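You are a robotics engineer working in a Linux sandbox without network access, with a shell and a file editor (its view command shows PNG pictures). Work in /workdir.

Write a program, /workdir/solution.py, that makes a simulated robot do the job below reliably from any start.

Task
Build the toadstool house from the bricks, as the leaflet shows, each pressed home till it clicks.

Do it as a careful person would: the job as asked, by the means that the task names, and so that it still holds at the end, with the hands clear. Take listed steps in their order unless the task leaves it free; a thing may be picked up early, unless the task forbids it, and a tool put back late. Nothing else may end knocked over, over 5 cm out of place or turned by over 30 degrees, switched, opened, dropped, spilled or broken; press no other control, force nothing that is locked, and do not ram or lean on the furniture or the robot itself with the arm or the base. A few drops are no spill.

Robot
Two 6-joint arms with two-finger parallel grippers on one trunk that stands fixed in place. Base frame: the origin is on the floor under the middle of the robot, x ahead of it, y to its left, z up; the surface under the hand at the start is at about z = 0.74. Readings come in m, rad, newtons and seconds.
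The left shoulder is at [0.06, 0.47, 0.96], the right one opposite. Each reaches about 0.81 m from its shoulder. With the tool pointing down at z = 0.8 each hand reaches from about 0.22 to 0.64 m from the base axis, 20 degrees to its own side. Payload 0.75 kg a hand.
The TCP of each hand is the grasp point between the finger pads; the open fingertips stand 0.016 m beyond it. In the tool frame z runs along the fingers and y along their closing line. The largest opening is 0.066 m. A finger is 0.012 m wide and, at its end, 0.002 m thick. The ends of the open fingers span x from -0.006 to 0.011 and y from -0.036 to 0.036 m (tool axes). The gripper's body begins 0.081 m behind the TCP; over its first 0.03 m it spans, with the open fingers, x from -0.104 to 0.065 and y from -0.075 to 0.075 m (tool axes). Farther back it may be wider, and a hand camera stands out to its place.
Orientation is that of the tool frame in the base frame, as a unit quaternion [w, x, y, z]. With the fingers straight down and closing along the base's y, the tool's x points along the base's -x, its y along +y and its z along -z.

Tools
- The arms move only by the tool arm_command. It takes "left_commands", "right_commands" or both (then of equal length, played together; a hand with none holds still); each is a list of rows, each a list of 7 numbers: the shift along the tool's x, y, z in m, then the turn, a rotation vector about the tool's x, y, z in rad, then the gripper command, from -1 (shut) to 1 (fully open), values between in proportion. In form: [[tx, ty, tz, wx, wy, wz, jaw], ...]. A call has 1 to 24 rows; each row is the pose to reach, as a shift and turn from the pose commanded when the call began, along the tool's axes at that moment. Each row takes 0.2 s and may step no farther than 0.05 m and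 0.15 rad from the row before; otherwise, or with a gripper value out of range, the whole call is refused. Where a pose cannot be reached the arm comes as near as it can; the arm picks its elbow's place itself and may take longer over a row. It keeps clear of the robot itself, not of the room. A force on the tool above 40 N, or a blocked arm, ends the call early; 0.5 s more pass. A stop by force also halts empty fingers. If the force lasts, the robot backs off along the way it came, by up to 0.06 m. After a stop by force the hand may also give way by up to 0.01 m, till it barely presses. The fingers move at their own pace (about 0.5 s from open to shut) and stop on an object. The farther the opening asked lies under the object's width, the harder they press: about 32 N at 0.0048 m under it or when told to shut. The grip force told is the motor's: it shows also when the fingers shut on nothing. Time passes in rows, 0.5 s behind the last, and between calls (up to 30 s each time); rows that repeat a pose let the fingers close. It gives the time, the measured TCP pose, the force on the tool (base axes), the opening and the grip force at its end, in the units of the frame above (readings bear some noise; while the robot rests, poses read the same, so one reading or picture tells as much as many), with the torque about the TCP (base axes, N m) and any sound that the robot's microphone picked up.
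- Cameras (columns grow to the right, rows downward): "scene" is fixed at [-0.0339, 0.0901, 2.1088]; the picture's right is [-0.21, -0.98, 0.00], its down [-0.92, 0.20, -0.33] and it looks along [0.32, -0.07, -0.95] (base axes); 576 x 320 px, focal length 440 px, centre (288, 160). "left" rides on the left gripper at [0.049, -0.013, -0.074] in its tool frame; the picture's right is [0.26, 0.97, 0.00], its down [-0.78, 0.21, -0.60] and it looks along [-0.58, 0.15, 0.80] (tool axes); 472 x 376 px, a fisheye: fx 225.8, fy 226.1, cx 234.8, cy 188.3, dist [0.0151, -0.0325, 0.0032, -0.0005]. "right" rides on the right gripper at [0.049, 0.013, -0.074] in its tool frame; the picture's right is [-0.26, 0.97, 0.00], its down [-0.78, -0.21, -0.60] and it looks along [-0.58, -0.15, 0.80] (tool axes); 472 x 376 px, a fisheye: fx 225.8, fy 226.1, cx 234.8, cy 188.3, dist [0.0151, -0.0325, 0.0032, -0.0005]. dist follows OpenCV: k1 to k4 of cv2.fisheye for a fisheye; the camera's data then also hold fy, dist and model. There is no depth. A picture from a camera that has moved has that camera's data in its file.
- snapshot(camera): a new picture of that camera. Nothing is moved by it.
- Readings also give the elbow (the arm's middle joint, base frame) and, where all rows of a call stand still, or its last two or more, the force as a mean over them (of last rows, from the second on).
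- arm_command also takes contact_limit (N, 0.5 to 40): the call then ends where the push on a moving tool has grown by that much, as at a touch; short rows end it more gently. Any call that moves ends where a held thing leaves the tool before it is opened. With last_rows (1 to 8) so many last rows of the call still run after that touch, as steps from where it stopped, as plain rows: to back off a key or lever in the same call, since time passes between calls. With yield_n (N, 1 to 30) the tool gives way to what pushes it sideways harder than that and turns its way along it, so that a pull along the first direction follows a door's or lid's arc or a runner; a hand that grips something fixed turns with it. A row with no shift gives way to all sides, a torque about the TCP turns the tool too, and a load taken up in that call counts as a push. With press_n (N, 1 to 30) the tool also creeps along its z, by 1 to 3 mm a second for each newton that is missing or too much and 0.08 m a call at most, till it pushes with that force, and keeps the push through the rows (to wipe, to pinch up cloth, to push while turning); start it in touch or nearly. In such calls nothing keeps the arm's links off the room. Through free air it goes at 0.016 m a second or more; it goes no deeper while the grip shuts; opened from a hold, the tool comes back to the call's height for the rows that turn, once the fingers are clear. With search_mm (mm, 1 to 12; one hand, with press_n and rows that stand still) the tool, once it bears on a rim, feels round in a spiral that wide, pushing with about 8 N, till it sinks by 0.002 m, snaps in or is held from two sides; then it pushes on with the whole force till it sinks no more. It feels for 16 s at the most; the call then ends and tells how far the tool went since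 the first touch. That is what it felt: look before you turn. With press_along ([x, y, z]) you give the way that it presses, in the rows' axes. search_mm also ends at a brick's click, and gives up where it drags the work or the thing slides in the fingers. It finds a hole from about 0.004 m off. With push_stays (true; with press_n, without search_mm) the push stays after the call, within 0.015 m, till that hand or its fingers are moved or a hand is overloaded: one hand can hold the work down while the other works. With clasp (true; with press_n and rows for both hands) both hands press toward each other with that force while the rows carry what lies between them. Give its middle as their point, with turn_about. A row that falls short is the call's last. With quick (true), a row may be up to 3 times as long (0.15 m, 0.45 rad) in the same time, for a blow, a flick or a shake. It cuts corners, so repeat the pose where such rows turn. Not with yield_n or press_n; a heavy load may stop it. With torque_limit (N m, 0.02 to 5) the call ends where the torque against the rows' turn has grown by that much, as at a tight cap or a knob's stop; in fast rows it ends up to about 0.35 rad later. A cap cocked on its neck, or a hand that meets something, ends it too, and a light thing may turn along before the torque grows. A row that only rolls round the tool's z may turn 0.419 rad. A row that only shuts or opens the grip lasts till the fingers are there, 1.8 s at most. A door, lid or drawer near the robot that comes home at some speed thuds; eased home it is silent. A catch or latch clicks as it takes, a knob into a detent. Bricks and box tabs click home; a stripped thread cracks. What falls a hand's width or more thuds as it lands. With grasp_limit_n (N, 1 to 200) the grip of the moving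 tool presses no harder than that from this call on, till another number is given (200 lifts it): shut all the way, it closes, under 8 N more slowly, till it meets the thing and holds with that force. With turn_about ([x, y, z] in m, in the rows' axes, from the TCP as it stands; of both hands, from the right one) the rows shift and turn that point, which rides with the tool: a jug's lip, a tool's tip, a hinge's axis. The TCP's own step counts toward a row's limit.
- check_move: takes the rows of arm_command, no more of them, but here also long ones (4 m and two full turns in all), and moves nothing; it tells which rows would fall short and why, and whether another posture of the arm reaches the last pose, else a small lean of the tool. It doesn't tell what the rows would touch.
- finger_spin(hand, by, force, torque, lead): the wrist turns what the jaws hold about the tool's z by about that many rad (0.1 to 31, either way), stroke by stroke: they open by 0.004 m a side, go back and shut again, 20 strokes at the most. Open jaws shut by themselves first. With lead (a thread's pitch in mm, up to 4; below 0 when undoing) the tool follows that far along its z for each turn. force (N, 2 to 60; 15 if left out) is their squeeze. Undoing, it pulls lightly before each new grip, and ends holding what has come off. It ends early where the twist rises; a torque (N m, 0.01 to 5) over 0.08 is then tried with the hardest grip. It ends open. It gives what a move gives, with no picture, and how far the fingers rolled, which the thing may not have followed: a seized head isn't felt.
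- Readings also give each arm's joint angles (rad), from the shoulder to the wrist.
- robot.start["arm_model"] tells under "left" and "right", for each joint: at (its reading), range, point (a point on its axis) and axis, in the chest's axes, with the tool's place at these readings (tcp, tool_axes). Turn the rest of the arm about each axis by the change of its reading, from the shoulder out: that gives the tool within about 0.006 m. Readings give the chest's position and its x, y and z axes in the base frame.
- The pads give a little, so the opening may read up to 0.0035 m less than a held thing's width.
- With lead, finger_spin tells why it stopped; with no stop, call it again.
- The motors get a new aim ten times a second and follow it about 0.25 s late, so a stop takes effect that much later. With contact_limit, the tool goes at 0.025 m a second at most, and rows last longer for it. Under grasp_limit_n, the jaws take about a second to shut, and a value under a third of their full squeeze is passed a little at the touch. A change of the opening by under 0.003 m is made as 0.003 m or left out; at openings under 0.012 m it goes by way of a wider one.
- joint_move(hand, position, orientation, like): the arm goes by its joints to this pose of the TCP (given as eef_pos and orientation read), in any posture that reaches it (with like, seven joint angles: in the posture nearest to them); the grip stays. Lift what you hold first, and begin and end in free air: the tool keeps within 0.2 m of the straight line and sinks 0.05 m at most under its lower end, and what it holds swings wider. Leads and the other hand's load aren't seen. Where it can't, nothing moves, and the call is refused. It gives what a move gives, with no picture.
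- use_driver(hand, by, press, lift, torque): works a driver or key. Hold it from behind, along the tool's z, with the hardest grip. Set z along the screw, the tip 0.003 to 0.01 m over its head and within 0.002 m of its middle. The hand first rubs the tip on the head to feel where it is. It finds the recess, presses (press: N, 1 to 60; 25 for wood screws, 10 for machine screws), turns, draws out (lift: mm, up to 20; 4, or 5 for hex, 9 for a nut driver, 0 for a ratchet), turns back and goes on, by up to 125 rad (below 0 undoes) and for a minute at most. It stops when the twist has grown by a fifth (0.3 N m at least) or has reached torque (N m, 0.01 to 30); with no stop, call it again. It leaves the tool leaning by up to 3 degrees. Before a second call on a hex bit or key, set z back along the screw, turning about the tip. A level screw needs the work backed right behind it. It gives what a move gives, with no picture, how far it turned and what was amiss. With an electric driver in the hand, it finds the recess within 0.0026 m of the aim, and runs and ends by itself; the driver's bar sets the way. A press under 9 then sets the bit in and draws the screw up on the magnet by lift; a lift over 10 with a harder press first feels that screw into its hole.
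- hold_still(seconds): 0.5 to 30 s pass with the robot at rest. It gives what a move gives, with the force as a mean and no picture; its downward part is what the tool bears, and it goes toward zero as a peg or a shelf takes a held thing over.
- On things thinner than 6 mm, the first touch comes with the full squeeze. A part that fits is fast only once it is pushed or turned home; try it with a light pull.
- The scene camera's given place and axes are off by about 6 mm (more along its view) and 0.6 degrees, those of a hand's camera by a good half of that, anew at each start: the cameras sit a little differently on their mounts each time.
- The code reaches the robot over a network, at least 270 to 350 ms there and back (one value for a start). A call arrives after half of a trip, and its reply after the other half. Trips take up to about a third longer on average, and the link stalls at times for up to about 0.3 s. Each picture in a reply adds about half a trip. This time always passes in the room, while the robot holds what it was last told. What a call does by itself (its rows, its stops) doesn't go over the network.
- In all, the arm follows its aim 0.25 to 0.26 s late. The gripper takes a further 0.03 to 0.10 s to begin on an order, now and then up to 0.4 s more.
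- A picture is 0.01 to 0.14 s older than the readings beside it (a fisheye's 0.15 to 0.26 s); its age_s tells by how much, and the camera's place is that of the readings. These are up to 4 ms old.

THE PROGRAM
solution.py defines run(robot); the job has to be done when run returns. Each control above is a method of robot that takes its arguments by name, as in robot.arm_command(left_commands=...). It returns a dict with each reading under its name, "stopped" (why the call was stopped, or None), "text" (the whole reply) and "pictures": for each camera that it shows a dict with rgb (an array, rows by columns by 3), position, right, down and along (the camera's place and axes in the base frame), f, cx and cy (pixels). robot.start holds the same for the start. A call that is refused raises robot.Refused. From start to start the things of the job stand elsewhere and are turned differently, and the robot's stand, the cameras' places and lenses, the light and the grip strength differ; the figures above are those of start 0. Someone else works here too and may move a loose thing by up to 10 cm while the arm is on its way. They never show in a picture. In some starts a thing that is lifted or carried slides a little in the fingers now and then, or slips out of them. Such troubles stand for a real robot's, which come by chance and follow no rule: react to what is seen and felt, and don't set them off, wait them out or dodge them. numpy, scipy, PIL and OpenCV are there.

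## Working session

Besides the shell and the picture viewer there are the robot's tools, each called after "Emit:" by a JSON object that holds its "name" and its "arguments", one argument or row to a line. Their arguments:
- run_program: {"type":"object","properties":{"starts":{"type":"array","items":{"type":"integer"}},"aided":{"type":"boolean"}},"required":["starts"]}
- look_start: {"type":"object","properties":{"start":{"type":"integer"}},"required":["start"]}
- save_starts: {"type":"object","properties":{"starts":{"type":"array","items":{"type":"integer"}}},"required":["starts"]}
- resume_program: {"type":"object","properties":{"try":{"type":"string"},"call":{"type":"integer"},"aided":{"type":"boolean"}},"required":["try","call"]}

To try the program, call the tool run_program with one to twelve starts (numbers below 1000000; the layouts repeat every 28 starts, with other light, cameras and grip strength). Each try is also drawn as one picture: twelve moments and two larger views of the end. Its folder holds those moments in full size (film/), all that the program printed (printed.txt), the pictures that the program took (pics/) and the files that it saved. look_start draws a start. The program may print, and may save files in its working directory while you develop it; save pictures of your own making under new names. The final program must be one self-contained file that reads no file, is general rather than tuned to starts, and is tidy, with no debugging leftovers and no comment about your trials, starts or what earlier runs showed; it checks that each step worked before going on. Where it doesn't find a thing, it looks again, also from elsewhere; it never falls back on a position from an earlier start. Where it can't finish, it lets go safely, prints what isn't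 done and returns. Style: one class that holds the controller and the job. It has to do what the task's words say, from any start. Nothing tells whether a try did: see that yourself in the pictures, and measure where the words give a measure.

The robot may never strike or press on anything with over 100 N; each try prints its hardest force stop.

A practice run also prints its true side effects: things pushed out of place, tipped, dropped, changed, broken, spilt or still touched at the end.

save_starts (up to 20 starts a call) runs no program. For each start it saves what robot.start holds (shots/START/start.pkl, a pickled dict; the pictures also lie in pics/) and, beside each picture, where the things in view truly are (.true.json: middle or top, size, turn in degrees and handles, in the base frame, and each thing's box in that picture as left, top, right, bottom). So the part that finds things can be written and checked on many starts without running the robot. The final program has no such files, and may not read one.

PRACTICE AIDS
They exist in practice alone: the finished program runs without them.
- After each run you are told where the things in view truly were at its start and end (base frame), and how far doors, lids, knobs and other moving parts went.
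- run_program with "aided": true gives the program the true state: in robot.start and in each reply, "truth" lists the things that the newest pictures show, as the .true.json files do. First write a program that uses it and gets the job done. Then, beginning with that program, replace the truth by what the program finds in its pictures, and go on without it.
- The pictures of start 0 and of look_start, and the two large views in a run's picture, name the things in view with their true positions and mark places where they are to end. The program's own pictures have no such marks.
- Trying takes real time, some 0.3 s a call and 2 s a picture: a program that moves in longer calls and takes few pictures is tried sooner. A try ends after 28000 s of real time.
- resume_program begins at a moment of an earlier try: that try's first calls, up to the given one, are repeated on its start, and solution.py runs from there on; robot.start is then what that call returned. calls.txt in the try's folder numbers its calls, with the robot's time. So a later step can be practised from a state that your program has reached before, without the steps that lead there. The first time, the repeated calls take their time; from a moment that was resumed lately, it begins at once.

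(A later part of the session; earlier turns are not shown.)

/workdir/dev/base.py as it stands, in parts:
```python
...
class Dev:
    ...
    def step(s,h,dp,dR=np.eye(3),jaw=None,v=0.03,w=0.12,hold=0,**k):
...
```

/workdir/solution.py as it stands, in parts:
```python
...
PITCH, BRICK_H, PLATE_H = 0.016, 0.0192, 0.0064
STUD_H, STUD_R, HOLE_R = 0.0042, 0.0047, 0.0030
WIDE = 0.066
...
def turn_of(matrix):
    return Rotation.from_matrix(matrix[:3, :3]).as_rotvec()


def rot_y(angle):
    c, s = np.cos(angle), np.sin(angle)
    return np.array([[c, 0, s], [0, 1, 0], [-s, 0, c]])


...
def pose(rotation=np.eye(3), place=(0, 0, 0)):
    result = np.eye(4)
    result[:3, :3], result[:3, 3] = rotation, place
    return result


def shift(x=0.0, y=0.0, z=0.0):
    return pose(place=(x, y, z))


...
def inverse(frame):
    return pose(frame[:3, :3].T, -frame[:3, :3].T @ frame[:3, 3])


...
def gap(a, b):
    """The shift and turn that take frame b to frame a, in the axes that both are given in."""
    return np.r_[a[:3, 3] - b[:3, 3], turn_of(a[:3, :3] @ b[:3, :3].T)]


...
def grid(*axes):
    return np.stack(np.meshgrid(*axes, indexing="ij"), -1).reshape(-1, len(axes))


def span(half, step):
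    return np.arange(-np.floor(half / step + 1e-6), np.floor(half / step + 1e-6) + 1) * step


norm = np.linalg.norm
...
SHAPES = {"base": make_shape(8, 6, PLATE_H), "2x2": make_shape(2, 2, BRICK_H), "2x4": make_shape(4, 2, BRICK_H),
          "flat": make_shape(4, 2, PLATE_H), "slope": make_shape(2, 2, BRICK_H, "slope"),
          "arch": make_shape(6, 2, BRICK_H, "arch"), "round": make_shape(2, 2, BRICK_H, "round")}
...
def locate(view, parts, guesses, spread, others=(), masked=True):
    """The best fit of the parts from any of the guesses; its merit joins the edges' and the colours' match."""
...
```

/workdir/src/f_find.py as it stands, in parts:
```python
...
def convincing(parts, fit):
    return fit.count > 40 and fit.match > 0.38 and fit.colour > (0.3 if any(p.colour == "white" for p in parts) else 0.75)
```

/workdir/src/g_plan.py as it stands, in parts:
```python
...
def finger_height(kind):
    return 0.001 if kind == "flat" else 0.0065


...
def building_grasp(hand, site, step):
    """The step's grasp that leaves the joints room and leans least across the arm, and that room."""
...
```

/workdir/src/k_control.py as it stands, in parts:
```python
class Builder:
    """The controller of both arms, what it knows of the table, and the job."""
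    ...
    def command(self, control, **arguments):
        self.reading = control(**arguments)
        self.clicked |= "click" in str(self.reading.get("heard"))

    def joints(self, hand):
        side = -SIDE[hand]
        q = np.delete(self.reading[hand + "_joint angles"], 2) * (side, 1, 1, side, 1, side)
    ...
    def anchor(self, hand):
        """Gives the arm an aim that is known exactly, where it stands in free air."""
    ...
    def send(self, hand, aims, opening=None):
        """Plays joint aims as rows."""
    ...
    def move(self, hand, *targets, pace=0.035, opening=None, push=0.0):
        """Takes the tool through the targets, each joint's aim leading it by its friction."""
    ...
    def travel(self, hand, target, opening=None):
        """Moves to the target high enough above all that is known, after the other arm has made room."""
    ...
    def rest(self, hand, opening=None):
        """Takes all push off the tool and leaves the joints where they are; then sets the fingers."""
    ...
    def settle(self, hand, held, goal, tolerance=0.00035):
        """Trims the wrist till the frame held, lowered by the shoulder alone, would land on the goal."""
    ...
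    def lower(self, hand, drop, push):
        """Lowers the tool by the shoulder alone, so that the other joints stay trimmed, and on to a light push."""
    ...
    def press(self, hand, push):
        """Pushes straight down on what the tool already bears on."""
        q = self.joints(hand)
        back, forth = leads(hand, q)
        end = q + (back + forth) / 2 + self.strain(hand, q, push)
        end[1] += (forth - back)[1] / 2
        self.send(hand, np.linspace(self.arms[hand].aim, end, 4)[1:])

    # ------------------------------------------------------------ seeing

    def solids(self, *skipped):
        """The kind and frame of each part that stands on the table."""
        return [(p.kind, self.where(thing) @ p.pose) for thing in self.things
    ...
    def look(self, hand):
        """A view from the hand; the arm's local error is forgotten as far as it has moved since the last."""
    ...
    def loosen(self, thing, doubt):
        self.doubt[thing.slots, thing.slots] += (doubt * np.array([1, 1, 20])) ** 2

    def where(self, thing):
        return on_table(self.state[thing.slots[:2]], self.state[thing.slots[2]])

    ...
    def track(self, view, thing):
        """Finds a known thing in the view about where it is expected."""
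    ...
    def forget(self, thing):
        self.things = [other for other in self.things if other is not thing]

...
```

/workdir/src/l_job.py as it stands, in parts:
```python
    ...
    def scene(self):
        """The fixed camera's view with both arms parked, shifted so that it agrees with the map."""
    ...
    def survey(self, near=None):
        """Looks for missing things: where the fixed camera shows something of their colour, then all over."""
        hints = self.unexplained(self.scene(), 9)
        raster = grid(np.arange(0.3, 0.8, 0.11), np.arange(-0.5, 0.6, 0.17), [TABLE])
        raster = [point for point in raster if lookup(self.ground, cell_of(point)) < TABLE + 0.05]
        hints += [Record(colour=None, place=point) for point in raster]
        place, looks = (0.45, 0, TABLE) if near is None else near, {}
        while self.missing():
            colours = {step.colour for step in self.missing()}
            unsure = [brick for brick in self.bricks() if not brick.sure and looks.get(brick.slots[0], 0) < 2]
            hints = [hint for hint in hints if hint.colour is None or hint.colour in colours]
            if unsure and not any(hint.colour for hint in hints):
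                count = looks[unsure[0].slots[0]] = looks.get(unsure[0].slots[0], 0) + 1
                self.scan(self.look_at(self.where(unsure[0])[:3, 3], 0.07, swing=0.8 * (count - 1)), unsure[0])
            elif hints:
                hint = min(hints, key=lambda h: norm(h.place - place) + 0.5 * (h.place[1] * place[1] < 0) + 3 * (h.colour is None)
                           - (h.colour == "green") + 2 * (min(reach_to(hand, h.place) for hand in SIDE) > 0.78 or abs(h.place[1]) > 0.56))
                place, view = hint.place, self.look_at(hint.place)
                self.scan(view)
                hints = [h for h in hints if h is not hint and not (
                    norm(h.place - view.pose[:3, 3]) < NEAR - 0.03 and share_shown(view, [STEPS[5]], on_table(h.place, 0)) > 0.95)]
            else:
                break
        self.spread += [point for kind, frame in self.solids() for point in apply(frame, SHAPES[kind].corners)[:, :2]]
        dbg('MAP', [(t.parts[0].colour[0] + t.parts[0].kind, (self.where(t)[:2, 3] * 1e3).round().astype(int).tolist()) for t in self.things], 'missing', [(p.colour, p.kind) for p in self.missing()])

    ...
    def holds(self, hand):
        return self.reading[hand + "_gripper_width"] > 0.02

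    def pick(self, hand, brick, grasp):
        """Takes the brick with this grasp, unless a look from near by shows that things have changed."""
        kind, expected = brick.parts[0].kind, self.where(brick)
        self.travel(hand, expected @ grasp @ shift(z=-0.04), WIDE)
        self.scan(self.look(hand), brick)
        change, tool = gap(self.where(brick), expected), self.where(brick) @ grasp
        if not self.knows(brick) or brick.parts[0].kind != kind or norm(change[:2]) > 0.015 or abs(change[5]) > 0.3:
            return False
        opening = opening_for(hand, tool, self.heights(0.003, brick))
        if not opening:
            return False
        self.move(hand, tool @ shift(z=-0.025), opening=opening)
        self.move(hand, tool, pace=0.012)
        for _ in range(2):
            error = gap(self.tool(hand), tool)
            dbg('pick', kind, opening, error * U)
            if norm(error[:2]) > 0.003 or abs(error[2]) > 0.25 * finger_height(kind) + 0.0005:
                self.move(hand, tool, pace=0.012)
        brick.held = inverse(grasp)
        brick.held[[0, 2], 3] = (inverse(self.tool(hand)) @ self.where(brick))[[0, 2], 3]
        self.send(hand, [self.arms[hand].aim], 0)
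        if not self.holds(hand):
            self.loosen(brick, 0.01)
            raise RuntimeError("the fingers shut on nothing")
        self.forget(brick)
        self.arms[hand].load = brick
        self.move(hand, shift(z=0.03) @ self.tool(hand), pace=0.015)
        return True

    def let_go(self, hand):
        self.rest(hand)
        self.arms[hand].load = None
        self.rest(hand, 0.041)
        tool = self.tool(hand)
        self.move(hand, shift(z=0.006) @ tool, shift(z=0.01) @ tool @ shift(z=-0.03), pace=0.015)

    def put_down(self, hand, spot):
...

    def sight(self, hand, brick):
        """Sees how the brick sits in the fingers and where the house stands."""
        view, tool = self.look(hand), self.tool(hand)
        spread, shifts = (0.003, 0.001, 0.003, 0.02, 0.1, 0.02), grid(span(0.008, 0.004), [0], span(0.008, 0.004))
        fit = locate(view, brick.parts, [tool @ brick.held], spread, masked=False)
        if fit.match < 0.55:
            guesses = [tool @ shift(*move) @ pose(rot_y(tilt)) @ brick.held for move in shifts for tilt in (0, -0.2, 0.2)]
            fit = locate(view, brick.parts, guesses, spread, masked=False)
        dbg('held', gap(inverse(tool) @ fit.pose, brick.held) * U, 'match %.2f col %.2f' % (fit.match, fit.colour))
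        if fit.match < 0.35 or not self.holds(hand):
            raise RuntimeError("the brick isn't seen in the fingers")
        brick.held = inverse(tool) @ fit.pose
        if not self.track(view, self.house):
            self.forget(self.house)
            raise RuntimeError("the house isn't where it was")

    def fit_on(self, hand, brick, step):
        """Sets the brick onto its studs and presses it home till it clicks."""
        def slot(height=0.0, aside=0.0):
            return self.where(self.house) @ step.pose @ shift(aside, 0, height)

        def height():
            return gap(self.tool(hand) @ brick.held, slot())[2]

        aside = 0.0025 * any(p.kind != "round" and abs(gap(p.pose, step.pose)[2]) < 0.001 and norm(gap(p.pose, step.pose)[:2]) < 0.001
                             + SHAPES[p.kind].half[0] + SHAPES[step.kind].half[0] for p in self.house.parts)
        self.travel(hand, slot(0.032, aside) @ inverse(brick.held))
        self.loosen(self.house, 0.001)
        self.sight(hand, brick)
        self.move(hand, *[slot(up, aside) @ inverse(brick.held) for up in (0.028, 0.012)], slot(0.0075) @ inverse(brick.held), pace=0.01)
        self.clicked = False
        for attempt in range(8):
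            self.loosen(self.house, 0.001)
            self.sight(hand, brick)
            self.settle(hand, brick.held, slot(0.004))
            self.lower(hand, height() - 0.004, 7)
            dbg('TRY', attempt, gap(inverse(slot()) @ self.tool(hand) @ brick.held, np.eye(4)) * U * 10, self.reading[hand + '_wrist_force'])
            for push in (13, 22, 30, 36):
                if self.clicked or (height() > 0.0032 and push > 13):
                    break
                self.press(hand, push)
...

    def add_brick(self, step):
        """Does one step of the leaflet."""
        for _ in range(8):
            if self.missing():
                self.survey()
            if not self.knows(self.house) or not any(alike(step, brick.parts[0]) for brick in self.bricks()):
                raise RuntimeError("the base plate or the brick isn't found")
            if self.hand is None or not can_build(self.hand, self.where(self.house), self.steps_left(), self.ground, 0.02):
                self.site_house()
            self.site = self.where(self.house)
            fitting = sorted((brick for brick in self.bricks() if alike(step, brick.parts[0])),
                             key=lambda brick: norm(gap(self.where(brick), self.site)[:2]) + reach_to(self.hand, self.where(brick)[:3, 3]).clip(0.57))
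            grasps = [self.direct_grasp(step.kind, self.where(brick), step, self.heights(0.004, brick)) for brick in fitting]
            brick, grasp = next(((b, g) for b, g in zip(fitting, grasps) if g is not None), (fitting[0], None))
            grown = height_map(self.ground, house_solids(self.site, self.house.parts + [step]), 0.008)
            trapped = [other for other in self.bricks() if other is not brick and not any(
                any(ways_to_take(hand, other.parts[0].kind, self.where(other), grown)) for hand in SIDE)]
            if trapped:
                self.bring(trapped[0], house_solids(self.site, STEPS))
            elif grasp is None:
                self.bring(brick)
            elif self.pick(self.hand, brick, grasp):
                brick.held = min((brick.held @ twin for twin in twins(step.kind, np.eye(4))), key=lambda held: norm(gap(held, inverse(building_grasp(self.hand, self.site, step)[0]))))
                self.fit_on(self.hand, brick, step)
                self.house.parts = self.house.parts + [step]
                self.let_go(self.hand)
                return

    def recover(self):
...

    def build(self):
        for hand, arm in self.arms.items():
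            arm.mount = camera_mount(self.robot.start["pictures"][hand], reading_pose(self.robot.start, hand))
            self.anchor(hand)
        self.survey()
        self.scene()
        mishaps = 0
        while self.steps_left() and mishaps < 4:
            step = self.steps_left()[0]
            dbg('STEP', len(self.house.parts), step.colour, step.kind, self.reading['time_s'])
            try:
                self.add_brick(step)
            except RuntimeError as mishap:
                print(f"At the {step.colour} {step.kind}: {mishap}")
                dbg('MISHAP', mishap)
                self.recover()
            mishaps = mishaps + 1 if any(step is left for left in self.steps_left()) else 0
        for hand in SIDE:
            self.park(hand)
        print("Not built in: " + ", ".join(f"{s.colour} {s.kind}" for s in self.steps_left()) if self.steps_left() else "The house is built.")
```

```bash
cd /workdir && sed -n '462,499p' runs/014_start20/calls.txt | cut -c1-200; ls runs/014_start20/pics | tail -44 | grep png | tr '\n' ' '; sed -n '/STEP 14/,/STEP 16/p' runs/014_start20/trace.txt | cut -c1-190
```

```text
462 807.5 s arm_command
463 808.7 s arm_command
464 809.7 s arm_command
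465 811.5 s arm_command
466 814.4 s arm_command
467 814.7 s snapshot
468 817.6 s arm_command
469 819.5 s arm_command
470 820.7 s arm_command
471 822.5 s arm_command
472 824.9 s arm_command
473 830.5 s arm_command
474 833.3 s arm_command
475 833.6 s snapshot
476 836.3 s arm_command
477 836.6 s snapshot
478 838.4 s arm_command
479 839.8 s arm_command
480 841.3 s arm_command
481 843.0 s arm_command
482 847.4 s arm_command
483 847.6 s snapshot
484 850.2 s arm_command
485 852.0 s arm_command
486 853.2 s arm_command
487 855.0 s arm_command
488 857.5 s arm_command
489 861.2 s arm_command
490 861.5 s snapshot
491 864.3 s arm_command
492 864.6 s snapshot
493 866.4 s arm_command
494 867.4 s arm_command
495 868.8 s arm_command
496 869.8 s arm_command
497 871.6 s arm_command
498 877.3 s arm_command
499 878.3 s arm_command
441_left.png 443_left.png 454_left.png 462_left.png 464_left.png 469_left.png 482_right.png 494_left.png 501_left.png 503_left.png 519_left.png 527_left.png 529_left.png 536_left.png 543_left.png 545_left.png 553_left.png 561_left.png 563_left.png 580_left.png 586_left.png 588_left.png 465| STEP 14 white slope 811.5
467| examine white [272.  419.3] [('slope', 115, 0.53, 0.78), ('2x2', 85, 0.42, 0.78), ('arch', -90, 0.09, 0.46)]
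467| fuse white slope [ 0.   0.   0.4  0.4 -0.1 -0. ] chi 0.1 match 0.53 col 0.78 n 132
467| examine white [256.4 578.4] [('slope', -16, 0.16, 0.23), ('2x2', -45, 0.14, 0.18)]
469| pick slope 0.048 [ 0.9 -1.   1.8 -0.2 -0.3 -0.1]
469| pick slope 0.048 [ 0.9 -1.   1.8 -0.2 -0.3 -0.1]
470| ** arm_command None pop
475| held [-0.   0.1 -0.4  0.  -0.5 -0.1] match 0.63 col 0.88
475| fuse green base [-0.3 -1.8  0.6  0.3  0.8  0.2] chi 14.3 match 0.77 col 0.99 n 818
477| held [ 0.  -0.  -0.3  0.  -0.4 -0.2] match 0.61 col 0.88
477| fuse green base [-0.6 -0.1 -0.2  0.1  0.4  0. ] chi 4.1 match 0.81 col 0.95 n 686
477| settle [ 1.3  0.   0.   0.3 -0.4 -0.3] [0.8 1.  0.1] [ 2.7 -0.4  1.4  4.8 -2.8  1.8]
478| settle [ 0.3  0.1 -0.   0.4 -0.1 -0.2] [0.3 0.2 0.1] [-0.3 -9.5 -5.3  2.7 -5.6 -0.8]
479| ** arm_command None click
479| TRY 0 [ 0.6 -1.7 33.  -0.9 -3.5  1.8] [-3.0, 3.1, 6.4]
481| STEP 15 red flat 843.0
483| examine red [450.  432.1] [('flat', 307, 0.86, 1.0), ('2x2', 133, 0.67, 0.82), ('2x4', 100, 0.2, 0.98), ('slope', 85, 0.28, 0.8)]
483| fuse red flat [ 0.  -0.  -0.7 -0.6 -0.2 -0. ] chi 0.4 match 0.86 col 1.00 n 277
485| pick flat 0.048 [-0.1  0.   0.1  0.2 -0.2  0.2]
485| pick flat 0.048 [-0.1  0.   0.1  0.2 -0.2  0.2]
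486| ** arm_command None pop
490| held [-0.1  0.1 -0.5  0.4 -0.3  0. ] match 0.79 col 0.89
490| fuse green base [-1.   0.7  0.3  0.3  0.6  0.4] chi 5.3 match 0.72 col 0.96 n 626
492| held [-0.  -0.  -0.   0.2 -0.   0. ] match 0.78 col 0.86
492| fuse green base [-0.8  0.1 -0.1  0.1  0.5  0.2] chi 4.7 match 0.75 col 0.92 n 604
492| settle [-0.5 -0.8  0.  -0.6 -0.5  0. ] [1.  0.  0.1] [  0.6  -4.    9.9  -4.9 -11.6   2. ]
493| settle [ 0.7 -0.6  0.  -0.8 -0.8  0.2] [0.2 0.9 0.1] [ 1.9 -8.4 -2.7 -5.8 -9.1 -0.9]
494| settle [-0.1 -0.2  0.  -0.8 -0.7  0.2] [0.2 0.  0.1] [ -0.   -7.5  -1.    0.3 -11.3  -0.7]
495| ** arm_command None click
495| TRY 0 [ -0.4   1.   36.1 -10.4   4.7  -1. ] [-4.9, 3.5, 5.7]
497| STEP 16 orange round 871.6
```

```bash
cd /workdir && grep -v "fuse\|settle\|examine" runs/014_start3/trace.txt | cut -c1-170 | head -60
```

```text
17| untracked white slope [448.9 354.4] match 0.48 col 0.30 n 137
17| forget white slope
70| MAP [('rslope', [333, -310]), ('r2x4', [519, -156]), ('y2x2', [504, -293]), ('warch', [411, -225]), ('w2x2', [424, -140]), ('oround', [540, 439]), ('r2x2', [532, 360]
72| STEP 1 white 2x2 130.3
75| MAP [('wslope', [450, 360]), ('rslope', [333, -310]), ('r2x4', [519, -157]), ('y2x2', [504, -293]), ('warch', [411, -225]), ('w2x2', [424, -140]), ('oround', [540, 43
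75| SITE left [501.7  19.7 740. ] [  0.    0.  -42.7] [460. 200. 740.] [  -0.    -0.  -109.7] 11.7 False
75| BRING red 2x2 [463.9 173.9] left 0.0 [312. 256.] 0.09
77| untracked yellow 2x2 [474.1 295.8] match 0.85 col 0.73 n 164
77| forget yellow 2x2
79| pick 2x2 0.048 [-1.4  0.7 -1.3  0.2  0.1 -0. ]
79| pick 2x2 0.048 [-1.4  0.7 -1.3  0.2  0.1 -0. ]
89| touch [-1.3  0.3  4.2 -0.2  0.4  0.3] [-5.1, 5.7, 13.5]
90| slid [ 1.  -4.1  5.3 -0.6 -0.5  0. ] [3.5, -4.8, 3.1]
93| after [-0.1 -3.4  0.   0.   0.  11.3]
93| SITE left [459.9 196.6 740. ] [ -0.   -0.  -98.4] [459.9 196.6 740. ] [ -0.   -0.  -98.4] 6.5 True
97| pick 2x2 0.048 [-0.8  0.8 -2.   0.3  0.2  0.1]
97| pick 2x2 0.048 [-0.8  0.8 -2.   0.3  0.2  0.1]
102| held [-0.6  0.2 -0.   0.2 -0.1  0.3] match 0.89 col 0.60
104| held [-0.   0.   0.  -0.  -0.1  0.1] match 0.92 col 0.56
110| TRY 0 [ 0.9 -1.2 26.9 -1.3  0.7  1.3] [-0.8, 0.4, 7.9]
111| ** arm_command None click
111| press 13 [ 2.1  8.2 -1.5  0.5  0.   1.1] [5.2, -2.8, 16.0]
114| STEP 2 white 2x2 209.2
117| untracked white arch [ 408.5 -224.6] match 0.37 col 0.90 n 377
119| pick 2x2 0.048 [-1.   1.8 -2.   0.5  0.1 -0. ]
119| pick 2x2 0.048 [-1.   1.8 -2.   0.5  0.1 -0. ]
123| held [ 0.2  0.2 -0.1  0.1  0.1  0.1] match 0.75 col 0.94
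125| held [-0.1  0.1  0.1 -0.1 -0.1 -0.2] match 0.72 col 0.96
129| TRY 0 [ 3.  12.8 38.2  5.6 -6.3  1.4] [-5.1, 4.3, 10.1]
130| press 13 [ 3.6 14.2 30.6  6.3 -5.6 -0.5] [8.6, -6.5, 15.4]
131| press 22 [ 4.5 13.1 25.3  6.8 -6.8 -0. ] [6.9, -3.3, 24.0]
132| ** arm_command None click
132| press 30 [-17.4 -31.2 -46.2  -1.7  -2.   -1.5] [11.3, -8.1, 29.8]
135| STEP 3 yellow 2x2 243.1
137| forget yellow 2x2
141| untracked white slope [447.9 357.6] match 0.38 col 0.19 n 138
141| forget white slope
141| untracked green base [458.5 195.6] match 0.09 col -0.07 n 1262
141| forget green base
141| untracked red 2x2 [530.3 358. ] match 0.29 col 0.00 n 173
141| forget red 2x2
143| untracked red 2x4 [349.3 346.3] match 0.19 col 0.00 n 275
143| forget red 2x4
143| untracked blue round [338.2 433.9] match 0.17 col 0.00 n 128
143| forget blue round
145| untracked red 2x2 [307.8 254.4] match 0.18 col 0.00 n 124
145| forget red 2x2
147| untracked red slope [290.4 170.5] match 0.17 col 0.00 n 137
147| forget red slope
147| untracked red flat [368.  114.8] match 0.12 col 0.00 n 275
147| forget red flat
149| untracked red slope [361.4 -74.8] match 0.27 col 0.00 n 143
149| forget red slope
157| untracked orange round [538.8 436.3] match 0.15 col 0.00 n 120
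157| forget orange round
198| MAP [('r2x2', [531, 359]), ('rslope', [362, -74]), ('r2x4', [350, 346]), ('rslope', [332, -309]), ('r2x4', [517, -155]), ('y2x2', [502, -292]), ('warch', [410, -224]
198| MISHAP the base plate or the brick isn't found
200| STEP 3 yellow 2x2 358.7
206| untracked red 2x2 [530.6 358.8] match 0.18 col 0.00 n 173
206| forget red 2x2
```

```bash
cd /workdir && ls runs/014_start3/pics | grep png | sed -n '28,42p' | tr '\n' ' '; cat dev/mont.py; python dev/mont.py /tmp/m.png 3 1.0 runs/014_start20/pics/{527,529,536,543,545,553}_left.png
```

```text
070_left.png 073_left.png 075_left.png 077_left.png 080_left.png 083_left.png 085_left.png 089_right.png 091_scene.png 092_scene.png 094_left.png 097_left.png 109_left.png 116_left.png 119_left.png import sys,glob
from PIL import Image, ImageDraw
out=sys.argv[1]; cols=int(sys.argv[2]); sc=float(sys.argv[3]); fs=sys.argv[4:]
ims=[Image.open(f).convert('RGB') for f in fs]
w,h=int(ims[0].size[0]*sc),int(ims[0].size[1]*sc)
W=Image.new('RGB',(w*cols,h*((len(fs)+cols-1)//cols)))
for i,(f,im) in enumerate(zip(fs,ims)):
    im=im.resize((w,h),Image.LANCZOS); ImageDraw.Draw(im).text((2,2),f.split('/')[-1][:-4],fill=(255,255,0))
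    W.paste(im,((i%cols)*w,(i//cols)*h))
W.save(out)
```

View /tmp/m.png

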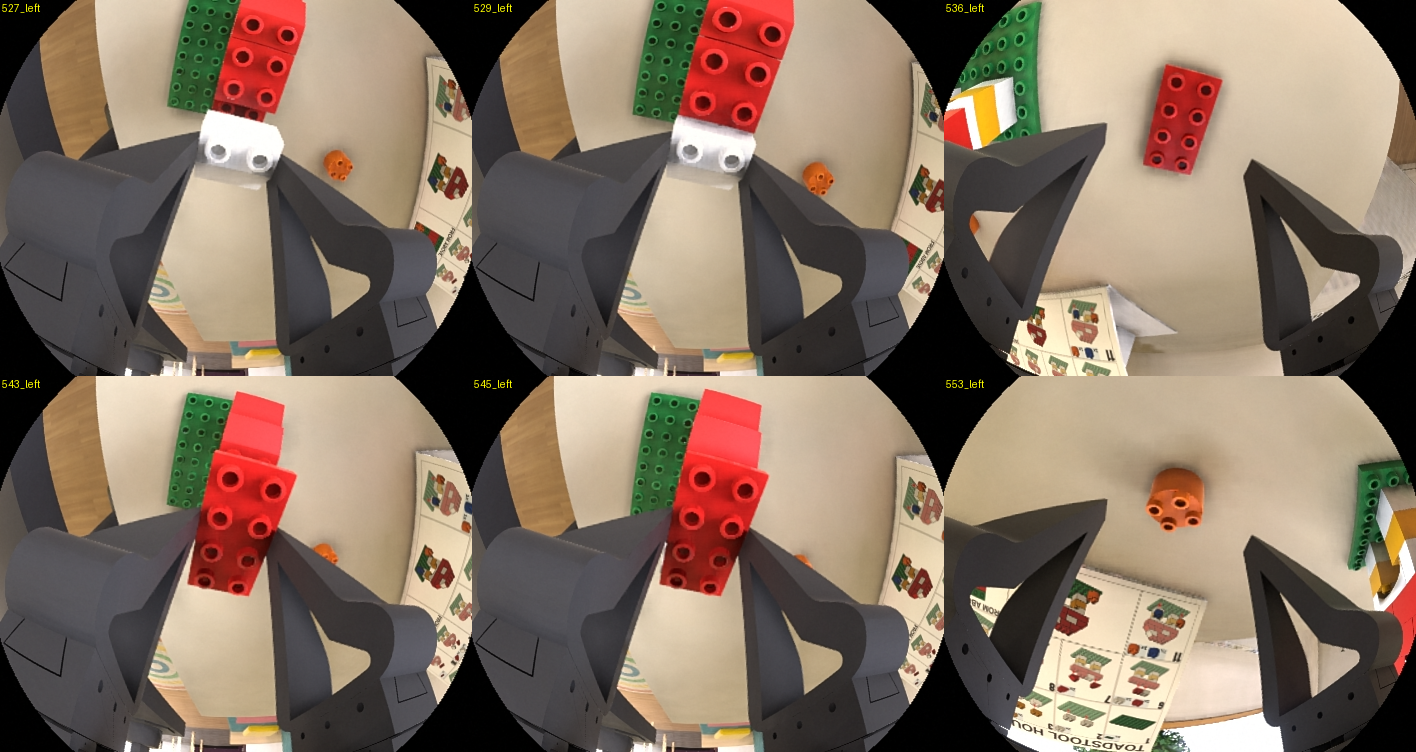

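```bash
cd /workdir && ls runs/014_start3/pics | grep png | sed -n '43,52p' | tr '\n' ' '; python dev/mont.py /tmp/m.png 3 1.0 runs/014_start20/pics/{503,519,561}_left.png $(ls runs/014_start3/pics/*png | sed -n '45,47p'); cat runs/014_start20/pics/519_left.json | head -50 | tr -d ' \n'
```

```text
127_left.png 129_left.png 144_left.png 151_left.png 153_left.png 166_left.png 168_scene.png 170_left.png 172_left.png 175_left.png {"position":[0.2995,0.3763,0.8771],"right":[-0.8319,-0.5547,-0.0143],"down":[-0.4507,0.6605,0.6005],"along":[-0.3236,0.506,-0.7995],"f":225.8,"cx":234.8,"cy":188.3,"fy":226.1,"dist":[0.0151,-0.0325,0.0032,-0.0005],"model":"fisheye","age_s":0.192}
```

View /tmp/m.png

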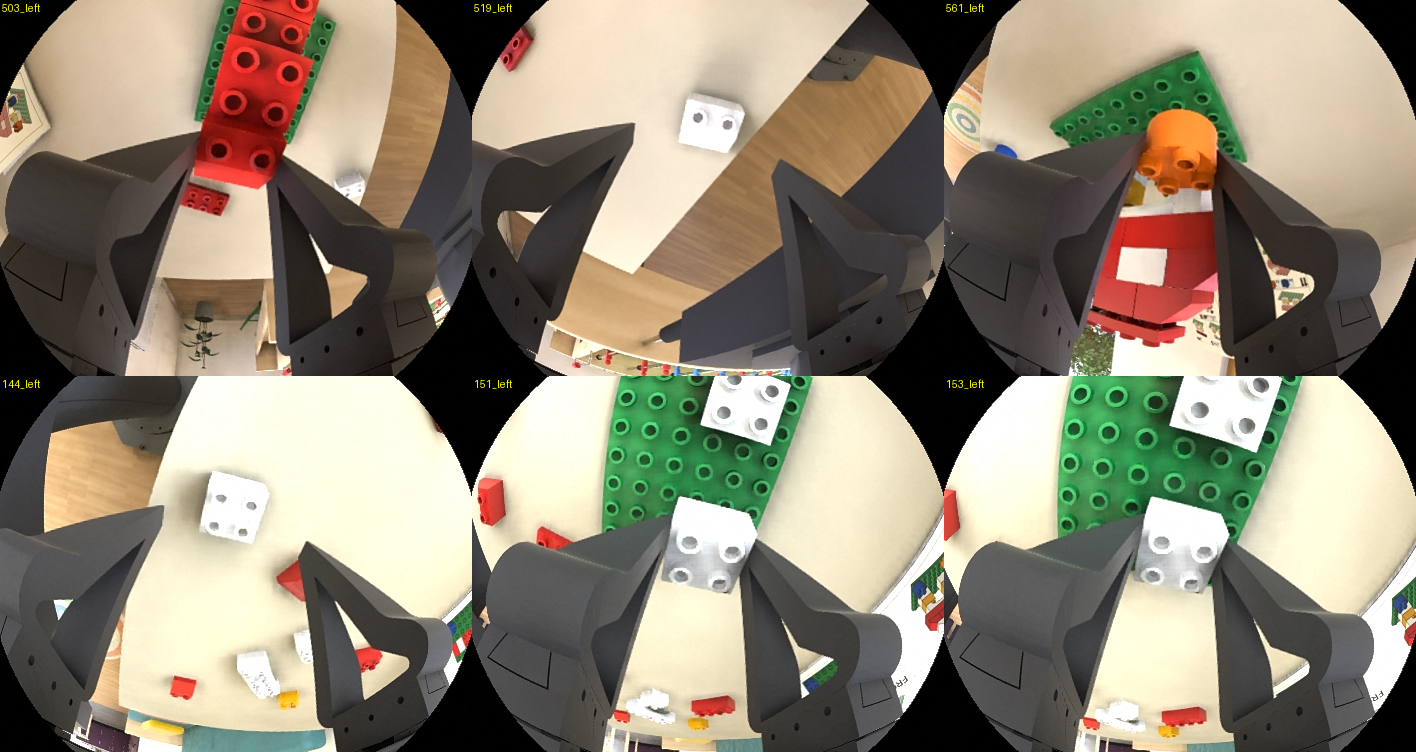

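```bash
cd /workdir && mkdir -p bak && cp -r src bak/src_014 && python - <<'E'
import re
def sub(f,a,b,n=1):
    s=open(f).read(); assert s.count(a)>=1,(f,a); open(f,'w').write(s.replace(a,b) if n==0 else s.replace(a,b,n))
sub('src/f_find.py','''    return fit.count > 40 and fit.match > 0.38 and fit.colour > (0.3 if any(p.colour == "white" for p in parts) else 0.75)''',
'''    needed = 0.2 if any(p.colour == "white" for p in parts) else max(1.15 - fit.match, 0.45)
    return fit.count > 40 and fit.match > 0.38 and fit.colour > needed''')
sub('src/g_plan.py','else 0.0065','else 0.0075')
sub('src/k_control.py','''        self.reading = control(**arguments)
''','''        try:
            self.reading = control(**arguments)
        except self.robot.Refused as refusal:
            raise RuntimeError(f"a move was refused: {refusal}") from refusal
''')
sub('src/k_control.py','''        self.send(hand, np.linspace(self.arms[hand].aim, end, 4)[1:])
''','''        try:
            self.send(hand, np.linspace(self.arms[hand].aim, end, 4)[1:])
        except RuntimeError:
            return False
        return True
''')
sub('src/l_job.py','''        self.rest(hand, 0.041)
        tool = self.tool(hand)
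        self.move(hand, shift(z=0.006) @ tool, shift(z=0.01) @ tool @ shift(z=-0.03), pace=0.015)
''','''        self.rest(hand, 0.0345)
        tool = self.tool(hand)
        self.move(hand, shift(z=0.006) @ tool, pace=0.006)
        self.move(hand, shift(z=0.012) @ tool @ shift(z=-0.03), pace=0.012, opening=0.042)
''')
s=open('src/l_job.py').read()
a=s.index('    def sight('); b=s.index('    def add_brick(')
s=s[:a]+'''    def sight(self, hand, brick):
        """Sees how the brick sits in the fingers and where the house stands."""
        view, tool = self.look(hand), self.tool(hand)
        spread, shifts = np.array([0.003, 0.001, 0.003, 0.02, 0.1, 0.02]), grid(span(0.008, 0.004), [0], span(0.008, 0.004))
        steady, fit = (locate(view, brick.parts, [tool @ brick.held], spread * share, masked=False) for share in (0.015, 1))
        if fit.match < 0.55:
            guesses = [tool @ shift(*move) @ pose(rot_y(tilt)) @ brick.held for move in shifts for tilt in (0, -0.2, 0.2)]
            fit = locate(view, brick.parts, guesses, spread, masked=False)
        dbg('held', gap(inverse(tool) @ fit.pose, brick.held) * U, 'match %.2f col %.2f' % (fit.match, fit.colour), 'steady %.2f' % steady.match)
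        if brick.sighted and steady.match > fit.match - 0.06:
            fit = steady
        if fit.match < 0.35 or not self.holds(hand):
            raise RuntimeError("the brick isn't seen in the fingers")
        brick.held, brick.sighted = inverse(tool) @ fit.pose, True
        self.loosen(self.house, 0.001)
        if not self.track(view, self.house):
            self.forget(self.house)
            raise RuntimeError("the house isn't where it was")

    def slot(self, step, height=0.0, aside=0.0):
        return self.where(self.house) @ step.pose @ shift(aside, 0, height)

    def push_home(self, hand, held, step, pushes):
        """Presses ever harder till the frame held clicks into the step's slot; gives up where it stays up or slips."""
        for push in pushes:
            self.clicked = False
            went = self.press(hand, push)
            height = gap(self.tool(hand) @ held, self.slot(step))[2]
            dbg('press', push, gap(inverse(self.slot(step)) @ self.tool(hand) @ held, np.eye(4)) * U * 10, self.reading[hand + '_wrist_force'])
            if self.clicked and (height < 0.0015 or not went):
                return True
            if not went or not -0.0018 < height < 0.0032:
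                break
        return False

    def fit_on(self, hand, brick, step):
        """Sets the brick onto its studs, presses it and lets it go; tells whether it has clicked home."""
        def height():
            return gap(self.tool(hand) @ brick.held, self.slot(step))[2]

        aside = 0.0025 * any(p.kind != "round" and abs(gap(p.pose, step.pose)[2]) < 0.001 and norm(gap(p.pose, step.pose)[:2]) < 0.001
                             + SHAPES[p.kind].half[0] + SHAPES[step.kind].half[0] for p in self.house.parts)
        self.travel(hand, self.slot(step, 0.032, aside) @ inverse(brick.held))
        self.sight(hand, brick)
        way = [self.slot(step, 0.028, aside), self.slot(step, 0.012, aside), self.slot(step, 0.0075)]
        self.move(hand, *way @ inverse(brick.held), pace=0.01)
        for attempt in range(8):
            self.sight(hand, brick)
            self.settle(hand, brick.held, self.slot(step, 0.004))
            self.clicked = False
            self.lower(hand, height() - 0.004, 7)
            dbg('TRY', attempt, gap(inverse(self.slot(step)) @ self.tool(hand) @ brick.held, np.eye(4)) * U * 10, self.reading[hand + '_wrist_force'])
            pushes = (13, 19, 23) if step.pose[2, 3] < BRICK_H else (13, 19, 25, 31, 35)
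            home = (self.clicked and height() < 0.0015) or self.push_home(hand, brick.held, step, pushes)
            self.loosen(self.house, 0.003)
            if not home and height() < 0.0032:
                self.rest(hand)
                self.sight(hand, brick)
                dbg('sunk', gap(inverse(self.slot(step)) @ self.tool(hand) @ brick.held, np.eye(4)) * U * 10)
            if home or height() < 0.0032:
                self.house.parts = self.house.parts + [step]
                self.let_go(hand)
                return home
            self.rest(hand)
            self.move(hand, shift(z=0.0085 - height()) @ self.tool(hand), pace=0.006)
        raise RuntimeError("the brick doesn't find its studs")

    def thumb(self, hand, step):
        """Presses a brick that sits on its studs home with the fingertips."""
        grasp, shape = building_grasp(hand, self.where(self.house), step)[0], SHAPES[step.kind]
        touch = shift(0.7 * shape.studs[:, 0].mean(), 0, shape.height + STUD_H - finger_height(step.kind)) @ grasp
        for _ in range(3):
            self.travel(hand, self.slot(step, 0.035) @ touch, WIDE)
            self.loosen(self.house, 0.002)
            if not self.track(self.look(hand), self.house):
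                raise RuntimeError("the house isn't where it was")
            self.move(hand, self.slot(step, 0.02) @ touch, opening=0.014)
            self.move(hand, self.slot(step, 0.007) @ touch, pace=0.008)
            self.settle(hand, inverse(touch), self.slot(step, 0.002), 0.0007)
            self.lower(hand, gap(self.tool(hand), self.slot(step, 0.002) @ touch)[2], 7)
            home = self.push_home(hand, inverse(touch) @ shift(z=-0.001), step, (20, 28, 34, 39, 46))
            self.rest(hand)
            self.move(hand, self.slot(step, 0.035) @ touch, pace=0.012)
            if not self.arms[hand].anchored:
                self.anchor(hand)
            if home:
                return
        raise RuntimeError("the brick doesn't click home")

'''+s[b:]
s=s.replace('''                self.fit_on(self.hand, brick, step)
                self.house.parts = self.house.parts + [step]
                self.let_go(self.hand)
                return
''','''                if not self.fit_on(self.hand, brick, step):
                    dbg('THUMB')
                    self.thumb(self.hand, step)
                elif not self.arms[self.hand].anchored:
                    self.anchor(self.hand)
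                return
''')
s=s.replace('''        brick.held = inverse(grasp)
''','''        brick.held, brick.sighted = inverse(grasp), False
''')
s=s.replace('''    def build(self):
        for hand''','''    def prepare(self):
        for hand''').replace('''        self.scene()
        mishaps = 0
''','''        self.scene()

    def build(self):
        mishaps = 0
''').replace('''self.reading['time_s'])
''','''self.reading['time_s'], ckpt(self))
''')
open('src/l_job.py','w').write(s)
E
cat > dev/dbg.py <<'E'


import pickle,time,base64,zlib,traceback
np.set_printoptions(precision=1,suppress=True,linewidth=220)
U=np.array([1e3]*3+[57.3]*3); LOG=[]; TXT=open('trace.txt','w'); NCALL=[0]; RESUME=None
def dbg(*a): print('%d|'%NCALL[0],*a,file=TXT,flush=True)
def show(M): return str(M[:3,3]*1e3)+' '+str(np.degrees(turn_of(M)))
def ckpt(b):
    open('ck_%d.bin'%NCALL[0],'wb').write(zlib.compress(pickle.dumps({k:v for k,v in vars(b).items() if k not in('robot','reading')}))); return ''
class Spy:
    def __init__(s,r): s.r=r; s.start=r.start; s.Refused=r.Refused; s.truth=r.start.get('truth')
    def __getattr__(s,name):
        def f(**k):
            r=getattr(s.r,name)(**k); NCALL[0]+=1
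            if r.get('truth'): s.truth=r['truth']
            if r['stopped'] or r.get('heard'): dbg('**',name,r['stopped'],r.get('heard'))
            if r.get('heard') not in (None,'click'): dbg('TEXT',[l for l in r['text'].split('\n') if not l.startswith(('left_','right_','chest'))])
            return r
        return f
E
cat > dev/main.py <<'E'


def run(robot):
    b=Builder(Spy(robot))
    if RESUME:
        NCALL[0]=RESUME[0]; vars(b).update(pickle.loads(zlib.decompress(base64.b64decode(RESUME[1]))))
    else:
        b.prepare()
    b.build()
E
cat > dev/mk.sh <<'E'
#!/bin/sh
# mk.sh [run_dir call]
cd /workdir && cat src/[a-z]_*.py dev/dbg.py dev/main.py > solution.py
if [ -n "$2" ]; then echo "RESUME=($2,'$(base64 -w0 runs/$1/ck_$2.bin)')" >> solution.py; fi
if [ -n "$3" ]; then cat $3 >> solution.py; fi
python -m py_compile solution.py && wc solution.py
E
dev/mk.sh
```

```text
 1527  9835 82933 solution.py
```

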